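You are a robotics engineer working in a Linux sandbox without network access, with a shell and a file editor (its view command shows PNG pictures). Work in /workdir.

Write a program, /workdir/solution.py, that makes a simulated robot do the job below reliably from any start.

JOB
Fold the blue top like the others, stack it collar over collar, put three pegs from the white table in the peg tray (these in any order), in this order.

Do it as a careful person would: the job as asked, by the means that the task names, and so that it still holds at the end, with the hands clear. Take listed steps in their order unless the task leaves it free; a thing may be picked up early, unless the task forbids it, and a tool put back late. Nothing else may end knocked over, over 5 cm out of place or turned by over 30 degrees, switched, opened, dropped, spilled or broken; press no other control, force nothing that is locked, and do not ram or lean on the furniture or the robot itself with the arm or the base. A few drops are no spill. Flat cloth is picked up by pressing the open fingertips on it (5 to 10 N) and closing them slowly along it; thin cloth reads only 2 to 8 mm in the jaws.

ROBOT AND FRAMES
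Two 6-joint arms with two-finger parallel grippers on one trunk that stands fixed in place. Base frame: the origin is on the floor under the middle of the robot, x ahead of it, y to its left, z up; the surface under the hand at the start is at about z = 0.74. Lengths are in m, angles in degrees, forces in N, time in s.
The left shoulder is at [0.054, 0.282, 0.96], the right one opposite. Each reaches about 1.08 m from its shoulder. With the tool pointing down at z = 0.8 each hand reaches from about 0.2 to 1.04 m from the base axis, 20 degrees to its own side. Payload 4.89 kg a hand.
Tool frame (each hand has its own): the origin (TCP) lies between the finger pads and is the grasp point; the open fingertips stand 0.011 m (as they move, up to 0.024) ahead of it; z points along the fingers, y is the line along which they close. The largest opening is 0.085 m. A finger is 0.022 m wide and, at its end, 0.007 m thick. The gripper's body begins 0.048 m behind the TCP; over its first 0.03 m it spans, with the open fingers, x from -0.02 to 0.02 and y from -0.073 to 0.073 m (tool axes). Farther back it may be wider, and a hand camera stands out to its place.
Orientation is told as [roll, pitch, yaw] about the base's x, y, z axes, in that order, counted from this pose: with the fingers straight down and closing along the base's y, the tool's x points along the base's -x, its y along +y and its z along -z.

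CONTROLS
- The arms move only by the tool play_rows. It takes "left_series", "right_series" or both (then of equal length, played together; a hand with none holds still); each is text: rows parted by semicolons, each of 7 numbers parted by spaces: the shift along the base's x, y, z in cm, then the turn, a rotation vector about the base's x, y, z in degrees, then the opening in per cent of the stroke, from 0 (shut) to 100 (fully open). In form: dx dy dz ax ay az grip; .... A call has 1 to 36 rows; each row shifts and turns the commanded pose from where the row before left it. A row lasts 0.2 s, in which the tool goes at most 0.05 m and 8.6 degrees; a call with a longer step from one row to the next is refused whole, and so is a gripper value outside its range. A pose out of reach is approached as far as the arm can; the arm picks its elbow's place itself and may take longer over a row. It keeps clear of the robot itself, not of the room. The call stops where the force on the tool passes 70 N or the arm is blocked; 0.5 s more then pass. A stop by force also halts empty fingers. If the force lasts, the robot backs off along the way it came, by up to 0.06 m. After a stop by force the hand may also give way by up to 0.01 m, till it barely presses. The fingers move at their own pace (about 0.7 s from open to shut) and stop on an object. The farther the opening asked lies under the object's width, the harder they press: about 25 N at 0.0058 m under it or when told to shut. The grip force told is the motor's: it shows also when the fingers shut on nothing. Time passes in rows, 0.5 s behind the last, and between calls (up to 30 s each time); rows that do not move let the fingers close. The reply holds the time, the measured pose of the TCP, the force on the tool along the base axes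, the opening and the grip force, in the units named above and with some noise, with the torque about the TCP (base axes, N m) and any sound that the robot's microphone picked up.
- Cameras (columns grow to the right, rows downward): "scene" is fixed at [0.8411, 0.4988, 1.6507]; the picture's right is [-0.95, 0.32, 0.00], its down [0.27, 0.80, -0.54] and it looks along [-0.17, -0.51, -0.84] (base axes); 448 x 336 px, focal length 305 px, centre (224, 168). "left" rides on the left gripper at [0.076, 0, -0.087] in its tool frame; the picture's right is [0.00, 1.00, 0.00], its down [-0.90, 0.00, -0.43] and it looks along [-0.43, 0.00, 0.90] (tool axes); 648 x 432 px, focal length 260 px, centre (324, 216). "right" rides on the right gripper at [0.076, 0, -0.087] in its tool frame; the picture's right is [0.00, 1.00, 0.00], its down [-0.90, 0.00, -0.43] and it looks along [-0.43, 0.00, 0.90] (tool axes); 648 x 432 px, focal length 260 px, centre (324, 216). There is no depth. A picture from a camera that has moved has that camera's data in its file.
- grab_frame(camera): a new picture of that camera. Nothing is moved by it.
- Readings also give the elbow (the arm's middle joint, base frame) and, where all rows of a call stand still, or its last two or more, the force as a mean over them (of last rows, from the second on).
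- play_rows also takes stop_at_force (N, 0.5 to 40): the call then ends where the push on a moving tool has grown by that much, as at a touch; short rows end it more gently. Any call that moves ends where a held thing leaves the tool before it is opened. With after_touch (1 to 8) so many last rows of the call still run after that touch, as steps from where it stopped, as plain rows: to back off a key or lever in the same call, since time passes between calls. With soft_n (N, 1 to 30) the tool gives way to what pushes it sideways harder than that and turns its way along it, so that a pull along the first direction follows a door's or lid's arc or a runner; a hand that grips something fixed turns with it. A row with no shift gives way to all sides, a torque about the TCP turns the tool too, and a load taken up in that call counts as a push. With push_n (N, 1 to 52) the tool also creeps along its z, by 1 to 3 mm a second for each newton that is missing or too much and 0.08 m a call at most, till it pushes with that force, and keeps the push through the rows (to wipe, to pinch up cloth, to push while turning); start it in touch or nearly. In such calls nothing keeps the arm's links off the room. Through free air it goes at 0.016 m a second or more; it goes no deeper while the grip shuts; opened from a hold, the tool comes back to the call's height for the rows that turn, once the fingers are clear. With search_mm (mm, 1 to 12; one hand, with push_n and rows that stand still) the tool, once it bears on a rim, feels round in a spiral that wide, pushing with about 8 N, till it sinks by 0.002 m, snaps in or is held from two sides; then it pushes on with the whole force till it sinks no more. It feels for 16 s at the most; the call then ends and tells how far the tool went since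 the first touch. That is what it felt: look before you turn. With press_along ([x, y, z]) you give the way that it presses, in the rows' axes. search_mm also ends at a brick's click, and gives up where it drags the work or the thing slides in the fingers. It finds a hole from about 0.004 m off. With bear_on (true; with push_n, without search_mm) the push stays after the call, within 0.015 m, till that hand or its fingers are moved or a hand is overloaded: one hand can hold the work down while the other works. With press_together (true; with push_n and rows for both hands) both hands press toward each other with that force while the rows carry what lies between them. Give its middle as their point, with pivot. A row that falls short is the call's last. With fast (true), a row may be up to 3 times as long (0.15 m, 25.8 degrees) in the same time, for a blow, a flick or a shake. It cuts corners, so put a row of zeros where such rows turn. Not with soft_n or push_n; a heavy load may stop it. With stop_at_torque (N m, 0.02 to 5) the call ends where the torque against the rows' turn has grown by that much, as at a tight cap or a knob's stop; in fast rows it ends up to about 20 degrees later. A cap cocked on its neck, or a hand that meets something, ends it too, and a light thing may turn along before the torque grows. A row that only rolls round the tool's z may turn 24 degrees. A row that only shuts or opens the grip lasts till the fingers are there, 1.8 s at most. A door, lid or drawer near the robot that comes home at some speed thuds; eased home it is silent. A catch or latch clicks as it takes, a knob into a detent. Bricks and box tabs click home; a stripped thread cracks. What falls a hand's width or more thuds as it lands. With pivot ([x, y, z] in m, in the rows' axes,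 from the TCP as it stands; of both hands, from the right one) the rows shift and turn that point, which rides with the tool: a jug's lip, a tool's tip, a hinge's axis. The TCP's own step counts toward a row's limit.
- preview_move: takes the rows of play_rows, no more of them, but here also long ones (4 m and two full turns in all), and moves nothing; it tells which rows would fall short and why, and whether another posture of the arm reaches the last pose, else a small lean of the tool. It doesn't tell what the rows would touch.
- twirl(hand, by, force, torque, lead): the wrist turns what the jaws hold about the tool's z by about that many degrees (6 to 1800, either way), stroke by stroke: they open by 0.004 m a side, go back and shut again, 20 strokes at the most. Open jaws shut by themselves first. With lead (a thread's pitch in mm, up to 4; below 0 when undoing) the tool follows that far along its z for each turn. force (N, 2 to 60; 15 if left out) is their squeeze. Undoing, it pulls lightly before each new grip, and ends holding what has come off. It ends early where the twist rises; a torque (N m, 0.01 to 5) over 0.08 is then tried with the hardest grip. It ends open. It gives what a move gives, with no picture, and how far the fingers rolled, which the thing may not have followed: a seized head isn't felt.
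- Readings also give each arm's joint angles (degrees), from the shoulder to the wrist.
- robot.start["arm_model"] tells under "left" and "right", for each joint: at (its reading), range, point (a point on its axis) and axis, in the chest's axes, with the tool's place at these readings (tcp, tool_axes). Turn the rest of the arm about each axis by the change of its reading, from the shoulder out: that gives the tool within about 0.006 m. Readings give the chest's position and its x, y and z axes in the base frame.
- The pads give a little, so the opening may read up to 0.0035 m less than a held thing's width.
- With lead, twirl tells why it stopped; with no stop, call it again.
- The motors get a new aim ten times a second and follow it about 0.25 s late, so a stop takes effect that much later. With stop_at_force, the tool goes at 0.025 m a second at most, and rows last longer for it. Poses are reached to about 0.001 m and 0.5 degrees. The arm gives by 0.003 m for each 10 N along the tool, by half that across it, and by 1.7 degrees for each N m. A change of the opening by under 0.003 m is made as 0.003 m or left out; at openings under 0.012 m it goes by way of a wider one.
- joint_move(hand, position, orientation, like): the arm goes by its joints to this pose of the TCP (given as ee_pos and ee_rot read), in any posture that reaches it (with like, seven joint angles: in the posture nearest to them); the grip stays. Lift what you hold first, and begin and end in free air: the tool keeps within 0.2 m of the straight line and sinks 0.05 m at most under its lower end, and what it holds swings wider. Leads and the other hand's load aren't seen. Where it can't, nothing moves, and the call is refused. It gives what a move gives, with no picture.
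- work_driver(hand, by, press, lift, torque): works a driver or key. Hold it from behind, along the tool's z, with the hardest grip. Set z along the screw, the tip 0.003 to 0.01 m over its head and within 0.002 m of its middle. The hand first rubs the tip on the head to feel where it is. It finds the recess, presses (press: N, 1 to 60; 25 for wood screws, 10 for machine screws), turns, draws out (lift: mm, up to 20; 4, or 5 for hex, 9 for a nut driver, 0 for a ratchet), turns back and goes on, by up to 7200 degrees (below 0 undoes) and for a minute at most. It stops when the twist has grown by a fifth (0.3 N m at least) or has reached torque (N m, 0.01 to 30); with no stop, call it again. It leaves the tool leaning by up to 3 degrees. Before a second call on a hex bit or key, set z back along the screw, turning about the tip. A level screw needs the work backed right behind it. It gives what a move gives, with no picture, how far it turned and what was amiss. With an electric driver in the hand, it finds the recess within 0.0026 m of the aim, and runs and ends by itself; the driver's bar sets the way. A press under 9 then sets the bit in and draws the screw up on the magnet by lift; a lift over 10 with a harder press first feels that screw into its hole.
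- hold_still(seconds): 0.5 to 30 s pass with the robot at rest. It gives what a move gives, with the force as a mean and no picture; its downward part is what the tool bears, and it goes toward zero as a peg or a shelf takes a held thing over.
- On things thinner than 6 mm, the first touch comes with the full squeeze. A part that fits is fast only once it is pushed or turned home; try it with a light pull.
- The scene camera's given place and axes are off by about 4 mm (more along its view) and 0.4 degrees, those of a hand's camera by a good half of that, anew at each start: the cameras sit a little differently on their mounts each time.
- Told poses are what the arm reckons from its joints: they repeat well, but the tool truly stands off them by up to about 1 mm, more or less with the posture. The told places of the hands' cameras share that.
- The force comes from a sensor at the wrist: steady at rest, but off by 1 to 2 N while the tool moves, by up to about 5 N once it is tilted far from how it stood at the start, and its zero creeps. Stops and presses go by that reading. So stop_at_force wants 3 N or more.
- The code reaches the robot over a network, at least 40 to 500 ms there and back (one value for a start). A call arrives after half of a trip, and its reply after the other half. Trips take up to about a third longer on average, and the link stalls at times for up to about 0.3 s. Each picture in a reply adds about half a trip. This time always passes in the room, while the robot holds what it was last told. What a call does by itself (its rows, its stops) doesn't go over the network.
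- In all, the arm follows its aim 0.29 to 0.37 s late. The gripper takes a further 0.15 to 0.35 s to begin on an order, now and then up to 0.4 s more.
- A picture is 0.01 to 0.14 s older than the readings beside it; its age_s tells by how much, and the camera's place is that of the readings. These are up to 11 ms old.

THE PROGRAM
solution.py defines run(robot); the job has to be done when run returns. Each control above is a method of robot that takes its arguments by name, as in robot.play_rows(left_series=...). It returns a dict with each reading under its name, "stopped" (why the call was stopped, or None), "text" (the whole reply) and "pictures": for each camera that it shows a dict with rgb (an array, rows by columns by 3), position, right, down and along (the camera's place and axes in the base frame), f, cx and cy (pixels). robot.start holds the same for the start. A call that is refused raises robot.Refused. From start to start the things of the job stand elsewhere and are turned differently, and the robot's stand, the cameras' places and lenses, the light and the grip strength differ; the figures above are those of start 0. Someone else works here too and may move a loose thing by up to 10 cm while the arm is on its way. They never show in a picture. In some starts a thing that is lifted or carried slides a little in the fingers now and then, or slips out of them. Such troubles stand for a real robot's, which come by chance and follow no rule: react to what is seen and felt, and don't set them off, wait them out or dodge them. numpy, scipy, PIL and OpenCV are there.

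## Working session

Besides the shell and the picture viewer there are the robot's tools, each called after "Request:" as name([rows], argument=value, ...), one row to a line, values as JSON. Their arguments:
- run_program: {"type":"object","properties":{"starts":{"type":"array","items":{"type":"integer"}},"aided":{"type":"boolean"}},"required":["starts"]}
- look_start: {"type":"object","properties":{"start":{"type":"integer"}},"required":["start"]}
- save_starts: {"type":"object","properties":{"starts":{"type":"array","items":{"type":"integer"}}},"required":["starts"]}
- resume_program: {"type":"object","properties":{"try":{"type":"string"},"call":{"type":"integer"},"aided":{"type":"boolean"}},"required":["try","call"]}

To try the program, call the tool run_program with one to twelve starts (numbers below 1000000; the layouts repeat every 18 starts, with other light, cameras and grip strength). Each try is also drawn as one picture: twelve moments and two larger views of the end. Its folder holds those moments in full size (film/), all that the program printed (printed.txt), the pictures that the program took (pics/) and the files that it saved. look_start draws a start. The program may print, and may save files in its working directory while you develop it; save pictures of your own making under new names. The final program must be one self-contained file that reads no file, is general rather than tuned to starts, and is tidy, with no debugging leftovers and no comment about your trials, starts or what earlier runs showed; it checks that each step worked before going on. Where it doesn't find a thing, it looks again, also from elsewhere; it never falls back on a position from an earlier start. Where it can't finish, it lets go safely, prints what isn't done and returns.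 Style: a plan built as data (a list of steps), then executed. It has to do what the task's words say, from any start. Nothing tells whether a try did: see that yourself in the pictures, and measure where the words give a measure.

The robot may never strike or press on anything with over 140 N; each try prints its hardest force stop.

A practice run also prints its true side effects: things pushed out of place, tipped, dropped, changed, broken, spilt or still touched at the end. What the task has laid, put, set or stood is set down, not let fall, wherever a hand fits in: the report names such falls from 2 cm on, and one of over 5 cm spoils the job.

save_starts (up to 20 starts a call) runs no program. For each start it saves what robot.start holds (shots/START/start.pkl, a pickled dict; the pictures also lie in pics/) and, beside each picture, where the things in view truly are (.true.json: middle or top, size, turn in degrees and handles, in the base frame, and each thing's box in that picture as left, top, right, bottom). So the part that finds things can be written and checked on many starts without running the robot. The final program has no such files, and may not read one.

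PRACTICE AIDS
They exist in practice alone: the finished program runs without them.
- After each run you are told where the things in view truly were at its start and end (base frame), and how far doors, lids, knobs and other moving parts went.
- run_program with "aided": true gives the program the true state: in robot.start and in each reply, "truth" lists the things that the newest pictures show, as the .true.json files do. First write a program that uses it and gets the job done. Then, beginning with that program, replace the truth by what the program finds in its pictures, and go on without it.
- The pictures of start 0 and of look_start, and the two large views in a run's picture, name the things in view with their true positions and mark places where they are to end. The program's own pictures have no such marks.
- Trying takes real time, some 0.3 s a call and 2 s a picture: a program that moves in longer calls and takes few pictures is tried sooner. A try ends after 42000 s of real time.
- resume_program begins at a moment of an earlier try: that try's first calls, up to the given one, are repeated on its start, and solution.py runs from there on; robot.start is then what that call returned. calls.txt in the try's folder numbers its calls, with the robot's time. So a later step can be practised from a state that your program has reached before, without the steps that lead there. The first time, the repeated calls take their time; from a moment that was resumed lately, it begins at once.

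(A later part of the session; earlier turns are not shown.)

```bash
cd /workdir; cat src/d_job.py
```

```text
# ---------------------------------------------------------------- handling

class Failed(Exception):
    """A step could not be carried through."""


@dataclass
class Spot:
    """A place to pinch on the edge of the cloth."""
    edge: object
    inward: object
    yaw: float              # of the two yaws that fit, the one nearer to this is taken
    lean: object = (0, 0)


class Peg(Frame):
    """A peg and the height of what it lies on."""

    def __init__(self, frame, ground):
        super().__init__(frame.origin, frame.turn)
        self.ground = ground


class Box(Frame):
    """The basket or the tray; once it has been slid away, home is where it belongs."""

    def __init__(self, frame, size, rim, hand, find):
        super().__init__(frame.origin, frame.turn)
        self.size, self.rim, self.hand, self.find, self.home = size, rim, hand, find, None

    def move_to(self, frame):
        super().__init__(frame.origin, frame.turn)

    def see(self, pictures):
        """Takes its place from the pictures. Returns whether it shows in them."""
        frame = self.find(pictures)
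        if frame:
            self.move_to(frame)
        return frame is not None


def abreast(frame, a, z, apart, yaws=None, lean=None):
    """Waypoints for both hands, side by side across the frame's first axis."""
    return {h: To(pulled_in(h, frame.at(a, SIDE[h] * apart / 2), z, -frame.u), z, yaws and yaws[h], lean) for h in HANDS}


def together(*stages):
    return {h: [stage[h] for stage in stages] for h in stages[0]}


def release(xy, z, way, gap=0.018, length=0.04):
    """Waypoints that open the jaws a little and comb the held edge flat along way."""
    return [To(xy + way * 0.002, z, jaws=gap, rows=2), To(xy + way * 0.005, rows=2),
            To(xy + way * length, z + 0.004, rows=3), To(z=z + 0.07)]


class Worker:
    """Looking, pinching and carrying at the table."""

    def __init__(self, robot):
        self.arms = Arms(robot)
        self.edge, self.end = 0.2, 0.65     # near edge and left end of the table: the tightest until they are seen

    def go(self, ways, **options):
        stopped = self.arms.move(ways, **options)
        if stopped:
            raise Failed(stopped)

    def holds(self, hand):
        asked = self.arms.aim[hand][6]
        return asked < 0.012 and self.arms.width(hand) > 1.2 * asked + 0.0008

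    def carry(self, ways, hands=None):
        """Moves and makes sure that the hands still hold what they held."""
        self.go(ways)
        for hand in hands or ways:
            if not self.holds(hand):
                raise Failed('the %s hand lost its hold' % hand)

    def rise(self, hand):
        return To(z=max(self.arms.z(hand), 0.9))

    def aside(self, hand, y):
        """Waypoint for an idle hand while the other one works as far across as y."""
        side = SIDE[hand]
        y = min(side * max(side * y + 0.42, 0.3), self.end - 0.15)
        return To([np.clip(self.arms.xy(hand)[0], 0.48, 0.7), y], 1.08, -45 * side, (0, 0), STROKE)

    def peer(self, hand, point, z, also=None):
        """Picture from above point (or as near to it as the upright hand gets), the other hand out of the way."""
        xy = upright_at(hand, [point[0], min(point[1], self.end - 0.15)], z)
        across = min([point[1], (point if also is None else also)[1]], key=lambda y: SIDE[hand] * y)
        self.go({hand: [self.rise(hand), To(xy, z, heading(hand, xy), (0, 0), STROKE)],
                 other(hand): [self.rise(other(hand)), self.aside(other(hand), across)]})
        return self.arms.picture(hand)

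    def look_for(self, hand, point, z, see):
        """What see(pictures) makes out from above point; it looks again from other places if that is nothing."""
        for shift, up in (((0, 0), 0), ((0, 0.1), 0.1), ((-0.05, -0.1), 0.1), ((0.1, 0), 0.15)):
            found = see([self.peer(hand, point + shift, z + up)])
            if found:
                return found
        raise Failed('it is not to be seen near (%.2f, %.2f)' % tuple(point))

    def overlook(self, frame, a, apart=0.38, first=None):
        """Pictures from both hands, on either side of a point of the frame's axis."""
        over = abreast(frame, a, 1.13, apart, {h: frame.turn - 90 * SIDE[h] for h in HANDS}, (0, 0))
        ways = {h: list((first or {}).get(h, [self.rise(h)])) for h in HANDS}
        for h in HANDS:
            over[h].jaws = STROKE
            ways[h] += [To()] * (max(map(len, ways.values())) - len(ways[h]))
        self.go({h: ways[h] + [over[h]] for h in HANDS})
        return [self.arms.picture(h) for h in HANDS]

    def cloth(self, pictures, z=TABLE + 0.005):
        top = Shape(pictures, blue, z, GRID[..., 0] > self.edge - 0.12)
        if top.area < 0.008:
            raise Failed('the blue top is not in view')
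        return top

    def pinch(self, spots, opening=0.036, level=TABLE):
        """Presses the open fingertips on the cloth's edge and shuts them along it. Returns the points now held."""
        held, nearest = {}, self.edge + 0.012 if level == TABLE else 0
        for attempt in range(3):
            press, shut = {}, {}
            for hand, spot in spots.items():
                inward = unit(spot.inward)
                line, lean = flat_grip(hand, spot.edge + inward * (opening - 0.008), level + 0.01, inward, np.asarray(spot.lean, float))
                tilt = math.radians(np.linalg.norm(lean))
                middle = spot.edge + inward * (max(0.012, (opening / 2 - 0.008) * (line @ inward)) + 0.006 * attempt)
                middle[0] = max(middle[0], nearest + abs(line[0]) * opening / 2)
                held[hand] = middle + line * opening / 2 * (1 if line @ inward > 0.5 else 0.5)
                lead = unit(lean) * 0.008 if tilt > 0.1 else 0
                z = level + 0.011 * math.sin(tilt) - 0.0007 * attempt
                low = z - (TIP - fingertip_lead(opening)) * math.cos(tilt) - 0.0003
                press[hand] = [To(middle + lead, low + 0.07, jaw_yaw(line, spot.yaw), lean, opening), To(z=low + 0.012, rigid=True),
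                               *(To(z=low + above, rigid=True) for above in (0.004, 0.001, 0))]
                shut[hand] = [To(held[hand] + lead, z + 0.0002, jaws=0, rows=5, rigid=True),
                              To(z=z + 0.0017, rows=3, rigid=True), To(z=z + 0.014, rows=2, rigid=True)]
            if self.arms.move({h: press[h] + shut[h] for h in spots}):
                level += 0.001
                self.go({h: [To(z=self.arms.z(h) + 0.003, jaws=opening, rows=3), To(z=level + 0.07)] for h in spots})
            spots = {h: spot for h, spot in spots.items() if not self.holds(h)}
            if not spots:
                return held
        raise Failed('the cloth does not come up in the fingers')

    def stretch(self, apart):
        """Draws the hands apart until they are that far apart or the cloth between them is taut. Returns their distance."""
        left, right = self.arms.xy('left'), self.arms.xy('right')
        if np.linalg.norm(left - right) > apart - 0.012:
            return apart
        ends = {h: (left + right) / 2 + unit(left - right) * SIDE[h] * apart / 2 for h in HANDS}
        taut = self.arms.move({h: [To(ends[h])] for h in HANDS}, stop_at_force=4)
        return np.linalg.norm(self.arms.xy('left') - self.arms.xy('right')) - 0.008 if taut else apart

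    def slide(self, box, goal):
        """Slides an open box by one of its walls to goal(), which is asked for once the box has been looked at."""
        hand, target = box.hand, None
        for _ in range(4):
            self.look_for(hand, box.origin, box.rim + 1.3 * box.size[1], box.see)
            target = target or goal()
            turn = wrap(target.turn - box.turn, 180)
            if np.linalg.norm(box.origin - target.origin) < 0.02 and abs(turn) < 8:
                return
            wall = (0.004 - box.size[1] / 2) * np.sign(box.v[1])
            yaw = jaw_yaw(box.v, heading(hand, box.origin))
            self.go({hand: [To(box.at(0, wall), box.rim + 0.06, yaw, jaws=0.05), To(z=box.rim - 0.005)]})
            self.go({hand: [To(z=box.rim - 0.02)]}, stop_at_force=5)
            self.go({hand: [To(z=box.rim - 0.0199, jaws=0, rows=4)]})
            way = []
            if self.holds(hand):
                box.home = box.home or Frame(box.origin, box.turn)
                box.move_to(Frame(target.origin, box.turn + turn))
                way = [To(box.at(0, wall), box.rim - 0.019, yaw + turn, step=0.025)]
            self.go({hand: way + [To(z=box.rim - 0.0189, jaws=0.03, rows=3), To(z=box.rim + 0.1)]})
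        raise Failed('the thing does not slide to its place')

    def let_go(self, over):
        """Sets down whatever the hands hold, opens them and lifts them clear."""
        arms = self.arms
        holding = [h for h in HANDS if self.holds(h)]
        if holding:
            places = np.array([arms.xy(h) for h in holding])
            if max(arms.z(h) for h in holding) > 0.86:
                shift = over - places.mean(0)
                arms.move({h: [self.rise(h), To(arms.xy(h) + shift, 0.83, lean=(0, 0))] if h in holding
                           else [self.rise(h), self.aside(h, over[1])] for h in HANDS})
            arms.move({h: [To(z=TABLE + 0.008)] for h in holding}, stop_at_force=4)
        arms.move({h: [To(jaws=max(arms.aim[h][6], 0.04), rows=3), To(z=max(arms.z(h), 0.95), lean=(0, 0))] for h in HANDS})


# ---------------------------------------------------------------- the steps

FOLD_LINE = 0.1         # distance of the side folds from the middle of the top
K = dict(run_in=0.1, hem_line=0.098, sleeve_line=0.1, sleeve_a=0.165, comb=0.04, second_up=0.0, grip_a=0.0, drag_z=0.92, drop=0.025, veer=0.0)
SURVEY_POSES = [((0.42, 0.42), (0.42, -0.25), 1.25, 0), ((0.58, 0.42), (0.58, -0.3), 1.15, 90),
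                ((0.55, 0.35), (0.55, -0.15), 1.15, -60), ((0.6, 0.2), (0.6, -0.55), 1.15, 0)]


class Job(Worker):
    """Each step raises Failed where it cannot go on, and returns a complaint where its result is not good."""

    def __init__(self, robot):
        super().__init__(robot)
        self.table = self.pile = self.tray = self.basket = None
        self.line = self.place = self.busy = self.tray_spot = None
        self.top = self.frame = self.size = self.corner = None
        self.in_basket, self.stacked, self.pegs_in = True, False, 0

    # -- the table

    def survey(self):
        pictures = []
        for left, right, z, yaw in SURVEY_POSES:
            self.go({'left': [To(left, z, -yaw, (0, 0), STROKE)], 'right': [To(right, z, yaw, (0, 0), STROKE)]})
            pictures += [self.arms.picture(h) for h in HANDS]
            if len(pictures) < 4:
                continue
            heap = Shape(pictures, blue, TABLE + 0.04)
            if heap.area < 0.01:
                continue
            self.edge, self.end = find_table(pictures, heap.points.mean(0) - np.outer([0, 0.6], Y))
            self.table = Frame([self.edge, self.end] + TABLE_SIZE * [0.5, -0.5], 0)
            within = footprint(self.table, TABLE_SIZE + 0.04)
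            self.pile, tray = find_pile(pictures, within, rough=True), find_tray(pictures, within, rough=True)
            if self.pile and tray:
                self.tray = Box(tray, TRAY_SIZE, TRAY_RIM, 'right', lambda seen: find_tray(seen, within))
                self.basket = Box(Frame(heap.points.mean(0), 0), BASKET_SIZE, BASKET_RIM, 'left', lambda seen: find_basket(seen, self.basket.origin))
                self.see_pile()
                if not self.tray.see(pictures):
                    self.look_for('right', tray.origin, 1.0, self.tray.see)
                return self.share_out_table()
        raise Failed('the top, the pile or the tray is not to be seen')

    def share_out_table(self):
        """Chooses where to spread and fold the top, and a place for the tray if it stands in the way."""
        pile, tray = footprint(self.pile, FOLDED_SIZE + 0.015), footprint(self.tray, TRAY_SIZE)
        folded = rectangle(FOLDED_SIZE).T
        for tray_stays in (True, False):
            taken = pile | tray if tray_stays else pile
            self.place, self.line = folding_place(self.edge, self.pile, taken), spreading_place(self.edge, taken)
            lane = swept(self.pile.at(*folded), self.pile.at(*folded) + 0.2 * self.pile.v, self.place.at(folded[0] + 0.33, folded[1]))
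            self.busy = (pile | lane | cells_of(self.place.at(*WHOLE.T)) | cells_of(self.line.at(WHOLE[:, 0] - 0.1, WHOLE[:, 1]))
                         | (GRID[..., 1] > self.line.origin[1] - 0.2))
            if not (lane & tray).any():
                break
        if not tray_stays:
            from_pile = clearance(pile)
            passable = np.all([sample(from_pile, self.tray.origin + (GRID - self.tray.origin) * t) > 0.075 for t in np.arange(0.3, 1, 0.1)], axis=0)
            self.tray_spot = nearest_cell((clearance(self.busy) > 0.08) & footprint(self.table, TABLE_SIZE - 0.12) & passable
                                          & (distance('right', GRID) < 0.92), self.tray.origin)

    def loose_pegs(self, pictures):
        """The pegs that are not in the tray, each with the height of what it lies on."""
        from_pile, top = self.pile.outside(GRID, FOLDED_SIZE), PILE_TOP + 0.02 * self.stacked
        on_table = footprint(self.table, TABLE_SIZE - 0.02) & ~footprint(self.tray, TRAY_SIZE + 0.01) & (from_pile > 0.015)
        return ([Peg(peg, TABLE) for peg in find_pegs(pictures, TABLE, on_table)]
                + [Peg(peg, top) for peg in find_pegs(pictures, top, from_pile < -0.022, least=0.7)])

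    def scan_for_pegs(self, wanted):
        """Looks over the table, from further places while fewer loose pegs than wanted show."""
        pictures = []
        for shift, apart in ((0.05, 0.6), (0.4, 0.45), (-0.15, 0.45)):
            y = min(self.pile.origin[1] + shift, self.end - 0.45)
            pictures += self.overlook(Frame((np.clip(self.edge + 0.2, 0.48, 0.75), max(y, -0.3)), 0), 0, apart)
            self.tray.see(pictures)
            pegs = self.loose_pegs(pictures)
            if len(pegs) >= wanted:
                break
        return pegs

    def take_peg(self, peg, destination):
        """Picks up the peg with the hand that reaches both it and the destination best. Returns that hand."""
        hand = min(HANDS, key=lambda h: max(0.86, *distance(h, [peg.origin, destination])) + 0.001 * SIDE[h])
        pegs = self.loose_pegs([self.peer(hand, peg.origin, peg.ground + 0.19, destination)])
        if not pegs:
            raise Failed('the peg is no longer where it was')
        peg = min(pegs, key=lambda p: np.linalg.norm(p.origin - peg.origin))
        self.go({hand: [To(peg.origin, peg.ground + 0.06, jaw_yaw(peg.v, heading(hand, peg.origin)), jaws=0.045),
                        To(z=peg.ground + 0.0045), To(z=peg.ground + 0.005, jaws=0.008, rows=4)]})
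        if self.arms.width(hand) < 0.012:
            self.go({hand: [To(jaws=0.045, rows=2), To(z=0.9)]})
< truncated lines 286-426 >
...lf.edge + 0.015, 0.35), self.line.origin[1]), 0)
        level = {h: 0 for h in HANDS}
        self.carry(together(abreast(line, 0.34, 1.116, 0.44), abreast(line, 0.41, 1.076, 0.46, level),
                            abreast(line, 0.07, 0.806, 0.456, lean=(0, 0)), abreast(line, 0, 0.756, 0.456)))
        self.go({'right': release(arms.xy('right'), 0.756, -X) + [To(upright_at('right', line.at(0.23, -0.09), 1.13), 1.13, 90, jaws=STROKE)]})
        top = self.cloth([arms.picture('right')])
        frame, share = top.fit(half(1, FLANK), range(180, 270, 8))
        tip = top.extreme(frame.v, frame.at(*CUFF_TOP), 0.06)
        apart = np.linalg.norm(tip - arms.xy('left'))
        if share < 0.5 or not 0.35 < apart < 0.56:
            self.corner = top.extreme(X)
            raise Failed('the second sleeve does not show')
        self.pinch({'right': Spot(tip, -frame.v, angle(-frame.v) - 90)})

    def lay_by_sleeves(self):
        """Lets the top hang from its sleeves and lays it down, the hem away from the robot."""
        arms, line = self.arms, self.line
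        apart = min(np.linalg.norm(arms.xy('left') - arms.xy('right')) - 0.004, 0.475)
        level = {h: 0 for h in HANDS}
        self.carry(together({h: To(z=0.8) for h in HANDS}, abreast(line, 0.25, 1.1, apart - 0.01, level, (15, 0)),
                            abreast(line, 0.42, 1.17, apart, lean=(25, 0)), abreast(line, 0.42, 1.14, apart),
                            abreast(line, 0.09, 0.84, apart, lean=(0, 0)), abreast(line, 0, 0.757, apart)))
        self.top = self.cloth(self.overlook(line, 0.17, first={h: release(arms.xy(h), 0.757, -X) for h in HANDS}))
        self.frame = line
        if len(self.top.marks) > 100:
            self.corner = self.top.extreme(-Y)
            raise Failed('the top lies face up')

    def lay_by_hem(self):
        """Lets the top hang from the corners of its hem and lays it out flat, face down, on the folding place."""
        arms, top, was, place = self.arms, self.top, self.frame, self.place
        yaws = {h: place.turn - 45 * SIDE[h] for h in HANDS}
        far = top.rim[top.rim @ was.u > (top.rim @ was.u).max() - 0.13]
        spots = {}
        for h in HANDS:
            out = was.u + 0.75 * SIDE[h] * was.v
            corner = top.extreme(out, far[np.argmax(far @ out)], 0.02)
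            spots[h] = Spot(corner, top.inward(corner), yaws[h])
        if np.linalg.norm(spots['left'].edge - spots['right'].edge) < 0.2:
            raise Failed('the hem is bunched')
        self.pinch(spots)
        self.carry({h: [To(arms.xy(h) - 0.04 * was.u, 0.86)] for h in HANDS})
        apart = self.stretch(0.296)
        first = -min(K['run_in'], place.origin[0] - 0.275)
        inward = -place.u * np.clip(700 * (0.385 - distance('left', place.at(first, apart / 2))), 0, 35)
        self.carry(together(abreast(place, 0.2, 1.04, apart, yaws, (0, 0)), abreast(place, first + 0.01, 1.25, apart, lean=inward),
                            abreast(place, first - 0.005, 1.22, apart)))
        self.dev_hang()
        self.carry(together(abreast(place, first + 0.04, 1.16, apart), abreast(place, 0.205, 1.005, apart, lean=(0, 0)),
                            abreast(place, 0.409, 0.83, apart), abreast(place, 0.458, 0.757, apart)))
        ways = {h: unit(place.u + SIDE[h] * place.v) for h in HANDS}
        combs = {h: release(arms.xy(h), 0.757, ways[h] if reaches(h, arms.xy(h) + 0.04 * ways[h], 0.76) else SIDE[h] * place.v) for h in HANDS}
        self.top = self.cloth(self.overlook(place, 0.22, first=combs))
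        self.frame, share = self.top.fit(WHOLE, place.turn + np.arange(-18, 19, 6))
        if share < 0.65 or self.top.area < 0.15:
            return 'the top does not lie flat'
        return None

    # -- folding

    def fold_in(self, hand, held, line, up=0.0, comb=0.04):
        """Waypoints that carry the held edge over the fold line of its side, and waypoints that let it go."""
        frame, side = self.frame, SIDE[hand]
        a, b = frame.local(held)
        flap = abs(b) - line
        start, way = self.arms.xy(hand), -side * frame.v
        z = TABLE + 0.022 + 0.03 * flap + up
        end = pulled_in(hand, frame.at(a, side * (line - flap + 0.008)), z, -frame.u)
        arc = [To(start + (end - start) * along, z + flap * height, lean=(0, 0), step=0.035)
               for along, height in ((0.15, 0.35), (0.5, 0.62), (0.85, 0.35), (1, 0))]
        return arc, release(end, z, way if reaches(hand, end + way * 0.04, z) else unit(way - frame.u), 0.016, comb)

    def fold_sides(self, spots, line, up=0.0, comb_length=0.04):
        """Pinches both sides of the top at once and folds them in, one after the other."""
        frame = self.frame
        held = self.pinch(spots, 0.038)
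        arc, comb = self.fold_in('right', held['right'], line, 0, comb_length)
        self.carry({'right': arc, 'left': [To(lean=-frame.v * 12), To(lean=-frame.v * 26)]})
        self.go({'right': comb + [To(frame.at(frame.local(held['right'])[0], -0.42), 0.95, lean=(0, 0))]})
        arc, comb = self.fold_in('left', held['left'], line, up, comb_length)
        self.carry({'left': arc})
        self.top = self.cloth(self.overlook(frame, 0.24, first={'left': comb}))

    def fold_hems(self):
        top, frame = self.top, self.frame
        local = frame.local(top.rim)
        spots = {}
        for h in HANDS:
            side = SIDE[h]
            a = frame.local(top.extreme(frame.u + side * frame.v, frame.at(HEM[0], side * HEM[1]), 0.07))[0] - K.get('hem_in', 0.02)
            while a > 0.36 and not reaches(h, frame.at(a, side * 0.06), TABLE + 0.022):
                a -= 0.005
            b = side * np.max(side * local[np.abs(local[:, 0] - a) < 0.008, 1])
            spots[h] = Spot(frame.at(a, b), -side * frame.v, frame.turn)
        self.fold_sides(spots, K['hem_line'])
        local = frame.local(self.top.rim)
        if np.abs(local[local[:, 0] > 0.43, 1]).max(initial=0) > 0.135:
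            return 'a corner of the hem still sticks out'
        return None

    def fold_sleeves(self):
        top, frame = self.top, self.frame
        local, spots = frame.local(top.rim), {}
        for h in HANDS:
            side, a = SIDE[h], K['sleeve_a']
            cuff = frame.at(a, side * np.max(side * local[np.abs(local[:, 0] - a) < 0.008, 1]))
            spots[h] = Spot(cuff, unit(top.inward(cuff) - side * frame.v), frame.turn)
        self.fold_sides(spots, K['sleeve_line'], K['second_up'], K['comb'])
        _, size = self.top.box(frame.u)
        if abs(size[1] - FOLDED_SIZE[1]) > 0.03:
            return 'the folded sides make it %.3f m wide' % size[1]
        return None

    def fold_in_half(self):
        """Takes the strip by its shoulders and lays them on the hem."""
        arms, z = self.arms, TABLE + 0.038
        strip, _ = self.top.box(self.frame.u)
        local, spots = strip.local(self.top.rim), {}
        for h in HANDS:
            b = SIDE[h] * 0.08
            a = np.min(local[np.abs(local[:, 1] - b) < 0.008, 0], initial=0)
            spots[h] = Spot(strip.at(a, b), strip.u, strip.turn - 90 * SIDE[h], -SIDE[h] * strip.v * 12)
        overhangs = min(spot.edge[0] for spot in spots.values()) < self.edge + 0.02
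        held = self.pinch(spots, 0.048, TABLE + 0.0015 * overhangs)
        hem, start = local[:, 0].max(), np.mean([strip.local(held[h])[0] for h in HANDS])
        apart = strip.local(arms.xy('left'))[1] - strip.local(arms.xy('right'))[1] + 0.008
        back = max(np.linalg.norm(pulled_in(h, p, z, -strip.u) - p) for h in HANDS for p in [strip.at(hem, SIDE[h] * 0.08)])
        back += 0.025 * (back > 0)
        start, end = start - back, hem - 0.052 - max(0, back - 0.02)
        yaws, leans = {h: jaw_yaw(strip.u, arms.yaw(h)) for h in HANDS}, {h: spots[h].lean for h in HANDS}

        def arc(*stages):
            return {h: [To(strip.at(start + (end - start) * along, SIDE[h] * apart / 2), height, yaws[h], leans[h])
                        for along, height in stages] for h in HANDS}

        self.carry(arc((0, TABLE + 0.028), (0.12, 0.845), (0.35, 0.905), (0.5, 0.91)))
        top = self.cloth([arms.picture(h) for h in HANDS])
        local = strip.local(top.rim[sample(top.seen, top.rim + 0.01 * strip.u)])
        seen = local[(np.abs(local[:, 1]) < 0.04) & (np.abs(local[:, 0] - end - 0.052) < 0.05), 0]
        if len(seen) > 20:
            self.dev_note('hem', end + 0.052, np.median(seen), back)
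            end = np.median(seen) - 0.052
        self.carry(arc((0.62, 0.905), (0.87, 0.84), (1, z)))
        combs = {h: release(arms.xy(h), z, strip.u, 0.024) for h in HANDS}
        return self.measure(self.overlook(strip, end - 0.06, first=combs), strip.u)

    def measure(self, pictures, along, z=TABLE + 0.015):
        """Finds the folded top. Returns what is wrong with its size or shape."""
        self.top = self.cloth(pictures, z)
        self.frame, self.size = self.top.box(along)
        if np.abs(self.size - FOLDED_SIZE + 0.007).max() > 0.022 or self.top.area < 0.85 * self.size.prod():
            return 'the folded top measures %.3f by %.3f m' % tuple(self.size)
        return None

    # -- stacking

    def see_pile(self):
        self.pile = self.look_for('right', self.pile.origin, 1.08, lambda seen: find_pile(seen, footprint(self.table, TABLE_SIZE)))

    def free_hand_for(self, *points):
        """The hand that reaches these points best, the other one having made way."""
        hand = min(HANDS, key=lambda h: distance(h, points).max() + 0.05 * SIDE[h])
        across = min((p[1] for p in points), key=lambda y: SIDE[hand] * y)
        self.go({other(hand): [self.rise(other(hand)), self.aside(other(hand), across)], hand: [self.rise(hand), To(points[0], 0.95)]})
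        return hand

    def see_stack(self):
        return self.measure([self.peer('right', self.pile.origin, 1.08)], self.pile.u, PILE_TOP + 0.012)

    def pull_onto_pile(self):
        """Draws the folded top onto the pile by its side."""
        arms, bundle = self.arms, self.frame
        self.see_pile()
        pile, local = self.pile, bundle.local(self.top.rim)
        edge = bundle.at(K['grip_a'], local[np.abs(local[:, 0] - K['grip_a']) < 0.015, 1].min())
        hand = self.free_hand_for(edge, pile.at(0, -0.15))
        held = self.pinch({hand: Spot(edge, bundle.v, bundle.turn)}, 0.05)[hand]
        a, b = bundle.local(held) + [0.008, -0.012]
        yaw, z = arms.yaw(hand) + pile.turn - bundle.turn, PILE_TOP + K['drop']
        self.carry({hand: [To(held - bundle.v * 0.03, 0.86), To(pile.at(a + K['veer'], 0.16), K['drag_z'], yaw, (0, 0)), To(pile.at(a + K['veer'] / 2, 0.02)),
                           To(pile.at(a, b + 0.02), PILE_TOP + 0.055, step=0.03), To(pile.at(a, b), z, rows=2)]})
        self.go({hand: release(arms.xy(hand), z, -pile.v, 0.035)})
        self.stacked = True
        return self.see_stack()

    def stack_edges(self):
        """The top's edge at two places of each side of the pile: (how far it stops short, the point, the way out)."""
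        pile, edges = self.pile, []
        local = pile.local(self.top.rim)
        for axis, way in enumerate((pile.u, pile.v)):
            for sign in (-1, 1):
                for across in (-0.07, 0.07):
                    near = local[np.abs(local[:, 1 - axis] - across) < 0.012]
                    if len(near) == 0:
                        raise Failed('the top lies beside the pile')
                    point = near[np.argmax(sign * near[:, axis])]
                    edges.append((FOLDED_SIZE[axis] / 2 - 0.007 * (axis == 0) - sign * point[axis], pile.at(*point), sign * way))
        return edges

    def tug(self, edge, way, length):
        """Draws an edge of the stacked top outward."""
        hand = self.free_hand_for(edge)
        self.pinch({hand: Spot(edge, -way, heading(hand, edge))}, 0.044, PILE_TOP + 0.002)
        end, z = self.arms.xy(hand) + way * length, PILE_TOP + K['drop']
        self.carry({hand: [To(end - way * length / 2, PILE_TOP + 0.04), To(end, z, rows=2)]})
        self.go({hand: release(end, z, way, 0.035)})

    def square_up(self):
        for tugs in range(5):
            short, edge, way = max(self.stack_edges(), key=lambda e: e[0])
            if short < 0.014:
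                return None
            if tugs < 4:
                self.tug(edge, way, short + 0.004)
                self.see_stack()
        return 'the top does not lie square on the pile'


# ---------------------------------------------------------------- the plan

@dataclass(frozen=True)
class Step:
    name: str
    action: object
    tries: int = 3
    back_to: object = None      # the action to take up again after a failure (by default this step's own)
    tidying: bool = False       # done even when an earlier step has been given up


PLAN = [
    Step('find the things on the table', Job.survey),
    Step('put pegs that are in the way aside', Job.park_pegs, tries=6),
    Step('slide the basket out of the way', Job.make_room),
    Step('take the top by a corner', Job.take_corner),
    Step('take the opposite corner', Job.take_opposite_corner, back_to=Job.take_corner),
    Step('take both sleeves', Job.take_sleeves, back_to=Job.take_corner),
    Step('lay the top face down', Job.lay_by_sleeves, back_to=Job.take_corner),
    Step('lay the top out flat', Job.lay_by_hem, back_to=Job.take_corner),
    Step('fold the sides in', Job.fold_hems, back_to=Job.take_corner),
    Step('fold the sleeves in', Job.fold_sleeves, back_to=Job.take_corner),
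    Step('fold the top in half', Job.fold_in_half, back_to=Job.take_corner),
    Step('stack the top on the pile', Job.pull_onto_pile, back_to=Job.take_corner),
    Step('square it up with the pile', Job.square_up, back_to=Job.take_corner),
    Step('put the basket back', Job.put_back, tidying=True),
    Step('put the pegs in the tray', Job.fill_tray, tries=6, tidying=True),
    Step('take the hands away', Job.withdraw, tidying=True),
]


def run(robot):
    job = Job(robot)
    actions = [step.action for step in PLAN]
    tried, open_points = Counter(), {}
    index, given_up = 0, False
    while index < len(PLAN):
        step = PLAN[index]
        index += 1
        if given_up and (not step.tidying or job.tray is None):
            open_points[step.name] = 'not begun'
            continue
        failed = False
        try:
            complaint = step.action(job)
        except Failed as failure:
            complaint, failed = str(failure), True
            job.let_go(job.line.at(0.2, 0) if job.line else np.array([0.6, 0.0]))
        open_points[step.name] = complaint
        if complaint:
            tried[step] += 1
            if tried[step] < step.tries:
                index = actions.index(step.back_to or step.action)
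            else:
                given_up = given_up or failed
    for name, complaint in open_points.items():
        if complaint:
            print('Not done: %s (%s)' % (name, complaint))
```

```bash
cd /workdir; sed -n 280,430p src/d_job.py
```

```text
            raise Failed('the peg is no longer where it was')
        peg = min(pegs, key=lambda p: np.linalg.norm(p.origin - peg.origin))
        self.go({hand: [To(peg.origin, peg.ground + 0.06, jaw_yaw(peg.v, heading(hand, peg.origin)), jaws=0.045),
                        To(z=peg.ground + 0.0045), To(z=peg.ground + 0.005, jaws=0.008, rows=4)]})
        if self.arms.width(hand) < 0.012:
            self.go({hand: [To(jaws=0.045, rows=2), To(z=0.9)]})
            raise Failed('the fingers missed the peg')
        return hand

    def set_peg_down(self, hand, xy, yaw, z):
        width = self.arms.width(hand)
        self.go({hand: [To(xy, max(self.arms.z(hand), 0.83), yaw), To(z=z + 0.022)]})
        if self.arms.width(hand) < 0.012:
            raise Failed('the peg slipped out of the fingers')
        self.arms.move({hand: [To(z=z)]}, stop_at_force=4)
        self.go({hand: [To(jaws=width + 0.006, z=self.arms.z(hand) + 0.0001, rows=3), To(z=0.86)]})

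    def park_pegs(self):
        """Moves the pegs that lie where the top is to be folded; they go into the tray only after the stacking."""
        for _ in range(6):
            pegs = self.scan_for_pegs(PEGS)
            corners = self.tray.at(*rectangle(TRAY_SIZE).T)
            tray = swept(corners, corners + (0 if self.tray_spot is None else self.tray_spot - self.tray.origin))
            free = clearance(self.busy if self.tray_spot is None else self.busy | tray)
            in_the_way = [p for p in pegs if sample(free, p.at(np.array([-0.038, 0, 0.038]), 0)).min() < 0.03]
            if not in_the_way:
                return None
            for peg in in_the_way:
                taken = self.busy | tray
                for neighbour in pegs:
                    taken = taken | footprint(neighbour, (0.076, 0.022))
                spot = nearest_cell((clearance(taken) > 0.075) & footprint(self.table, TABLE_SIZE - 0.11)
                                    & (distance('right', GRID) < 0.86) & (GRID[..., 0] > 0.36), (peg.origin + self.tray.origin) / 2)
                if spot is None:
                    raise Failed('there is no room to put a peg aside')
                hand = self.take_peg(peg, spot)
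                self.carry({hand: [To(z=0.83)]})
                self.set_peg_down(hand, spot, self.arms.yaw(hand), TABLE + 0.0055)
                peg.origin = spot
        raise Failed('pegs stay in the way')

    def make_room(self):
        """Slides the basket, and the tray if need be, out of the way."""
        def clear_of_top():
            needed = max(self.line.origin[1] + 0.28, self.place.at(*WHOLE.T)[:, 1].max() + 0.02)
            if self.basket.at(*rectangle(BASKET_SIZE - 0.02).T)[:, 1].min() > needed:
                return Frame(self.basket.origin, self.basket.turn)
            y = np.clip(needed + BASKET_SIZE[1] / 2, self.basket.origin[1], self.end - BASKET_SIZE[1] / 2 + 0.01)
            return Frame((self.basket.origin[0], y), 0)

        if self.tray_spot is not None:
            self.slide(self.tray, lambda: Frame(self.tray_spot, self.tray.turn))
        self.slide(self.basket, clear_of_top)

    def put_back(self):
        for box in (self.basket, self.tray):
            if box.home:
                self.slide(box, lambda: box.home)
                box.home = None

    def fill_tray(self):
        slots = np.array([0.026, -0.026, 0.0])
        for _ in range(2 * PEGS):
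            pegs = self.scan_for_pegs(PEGS - self.pegs_in)
            if not pegs:
                return None if self.pegs_in >= PEGS else 'only %d pegs were found' % self.pegs_in
            for peg in sorted(pegs, key=lambda p: np.linalg.norm(p.origin - self.tray.origin)):
                hand = self.take_peg(peg, self.tray.origin)
                self.carry({hand: [To(z=0.83), To(self.tray.origin, 0.95, heading(hand, self.tray.origin))]})
                picture = self.arms.picture(hand)
                self.tray.see([picture])
                level, _ = colour_map([picture], orange, TABLE + 0.015)
                filled = [(sample(level, self.tray.at(*np.mgrid[s - 0.01:s + 0.011:CELL, -0.03:0.03:CELL])) > 0.4).mean() for s in slots]
                slot = np.argmin(np.maximum(filled, 0.15))
                self.go({hand: [To(z=0.83)]})
                self.set_peg_down(hand, self.tray.at(slots[slot], 0), jaw_yaw(self.tray.u, self.arms.yaw(hand)),
                                  TABLE + (0.011 if slots[slot] else 0.017))
                self.pegs_in += 1
        raise Failed('pegs stay outside the tray')

    def withdraw(self):
        self.go({h: [self.rise(h), To([0.48, 0.3 * SIDE[h]], 1.08, 0, (0, 0), STROKE)] for h in HANDS})

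    # -- spreading the top

    def lane(self):
        """x and y of the middle of the line along which the hanging top is laid out."""
        return max(self.edge + 0.19, 0.5), self.line.origin[1]

    def take_corner(self):
        """The left hand lets the top hang and lays it down; the right hand takes the end that hung lowest."""
        arms, (x, y) = self.arms, self.lane()
        if self.in_basket:
            picture = self.peer('left', self.basket.origin, 1.1, (x, y - 0.08))
            heap = self.cloth([picture], TABLE + 0.04)
            self.in_basket = self.basket.outside(heap.points.mean(0), BASKET_SIZE) < 0
        if self.in_basket:
            basket = self.basket
            basket.see([picture])
            xy = basket.origin if heap.inside(basket.origin)[0] > 0.04 else heap.points.mean(0)
            self.go({'left': [To(xy, 0.86, wrap(basket.turn, 180), jaws=0.06)], 'right': [To([x, y - 0.38], 1.02, 90)]})
            lift = [To(z=TABLE + 0.026), To(xy + Y * 0.004, TABLE + 0.027, jaws=0, rows=3), To(z=TABLE + 0.03, rows=4), To(xy - Y * 0.05, 1.076)]
            lay = [To([x, y - 0.08], 1.056, 0), To([x, y - 0.06], 0.996), To([x, y + 0.18], 0.836)]
        else:
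            top = self.cloth(self.overlook(self.line, 0.2))
            corner = top.extreme(Y - X) if self.corner is None else top.rim[np.linalg.norm(top.rim - self.corner, axis=1).argmin()]
            self.corner = None
            self.go({'right': [To([x, min(corner[1], y - 0.08) - 0.38], 1.02, 90)]})
            self.pinch({'left': Spot(corner, top.inward(corner), heading('left', corner))})
            lift = [To(z=0.85), To([x, y - 0.1], 1.1), To([x, y - 0.18], 1.31, 0, direction(heading('left', [x, y - 0.18])) * 40)]
            lay = [To(rows=2), To([x, y - 0.16], 1.27), To([x, y + 0.24], 0.82, lean=(0, 0))]
        self.carry({'left': lift + lay, 'right': [To()] * (len(lift) + 2) + [To([x, y - 0.08], 1.05)]}, ['left'])
        self.in_basket = False
        top, hand = self.cloth([arms.picture('right')]), arms.xy('left')
        rim = top.rim[top.rim[:, 1] < hand[1] - 0.05]
        if len(rim) == 0:
            raise Failed('the top did not trail out')
        end = rim[np.linalg.norm(rim - hand, axis=1).argmax()]
        end = top.extreme(end - hand, end)
        inward = unit(top.inward(end) + unit(hand - end))
        self.pinch({'right': Spot(end, inward, angle(inward) - 90)})

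    def take_opposite_corner(self):
        """The right hand lets the top hang from its corner; the left hand takes the sleeve that hangs lowest."""
        arms, (x, y) = self.arms, self.lane()
        high = pulled_in('right', np.array([x, y + 0.15]), 1.34, -Y)
        for twist in (-35, -75):
            self.carry({'right': [To(z=arms.z('right') + 0.04), To(high - Y * 0.12, 0.98),
                                  To(high, 1.31, twist, direction(heading('right', high)) * 50), To(rows=2),
                                  To(high - Y * 0.01, 1.25), To(high - Y * 0.35, 0.976, lean=(0, 0))],
                        'left': [To(jaws=0.06, rows=3), To([x - 0.05, min(y + 0.42, self.end - 0.15)], 1.02, -90), To(jaws=STROKE),
                                 To(), To(), To(high)]}, ['right'])
            top = self.cloth([arms.picture('left')])
            end = top.extreme(Y)
            tip = top.extreme([-1, 0.5], end, 0.17)
            flank = top.rim[(top.rim[:, 1] < tip[1]) & (top.rim[:, 1] > tip[1] - 0.17) & (top.rim[:, 0] < end[0] + 0.05)]
            hull = cv2.convexHull(top.rim.astype('f4'))
            armpit = max((cv2.pointPolygonTest(hull, tuple(map(float, p)), True) for p in flank), default=0)
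            if armpit > 0.014:
                break
        inward = top.inward(tip)
        self.pinch({'left': Spot(tip, inward, angle(inward) + 90)})

    def take_sleeves(self):
        """Lays the top down by its diagonal, which shows the other sleeve, and takes that with the right hand."""
        arms = self.arms
        line = Frame((max(self.edge + 0.015, 0.35), self.line.origin[1]), 0)
        level = {h: 0 for h in HANDS}
        self.carry(together(abreast(line, 0.34, 1.116, 0.44), abreast(line, 0.41, 1.076, 0.46, level),
                            abreast(line, 0.07, 0.806, 0.456, lean=(0, 0)), abreast(line, 0, 0.756, 0.456)))
        self.go({'right': release(arms.xy('right'), 0.756, -X) + [To(upright_at('right', line.at(0.23, -0.09), 1.13), 1.13, 90, jaws=STROKE)]})
```

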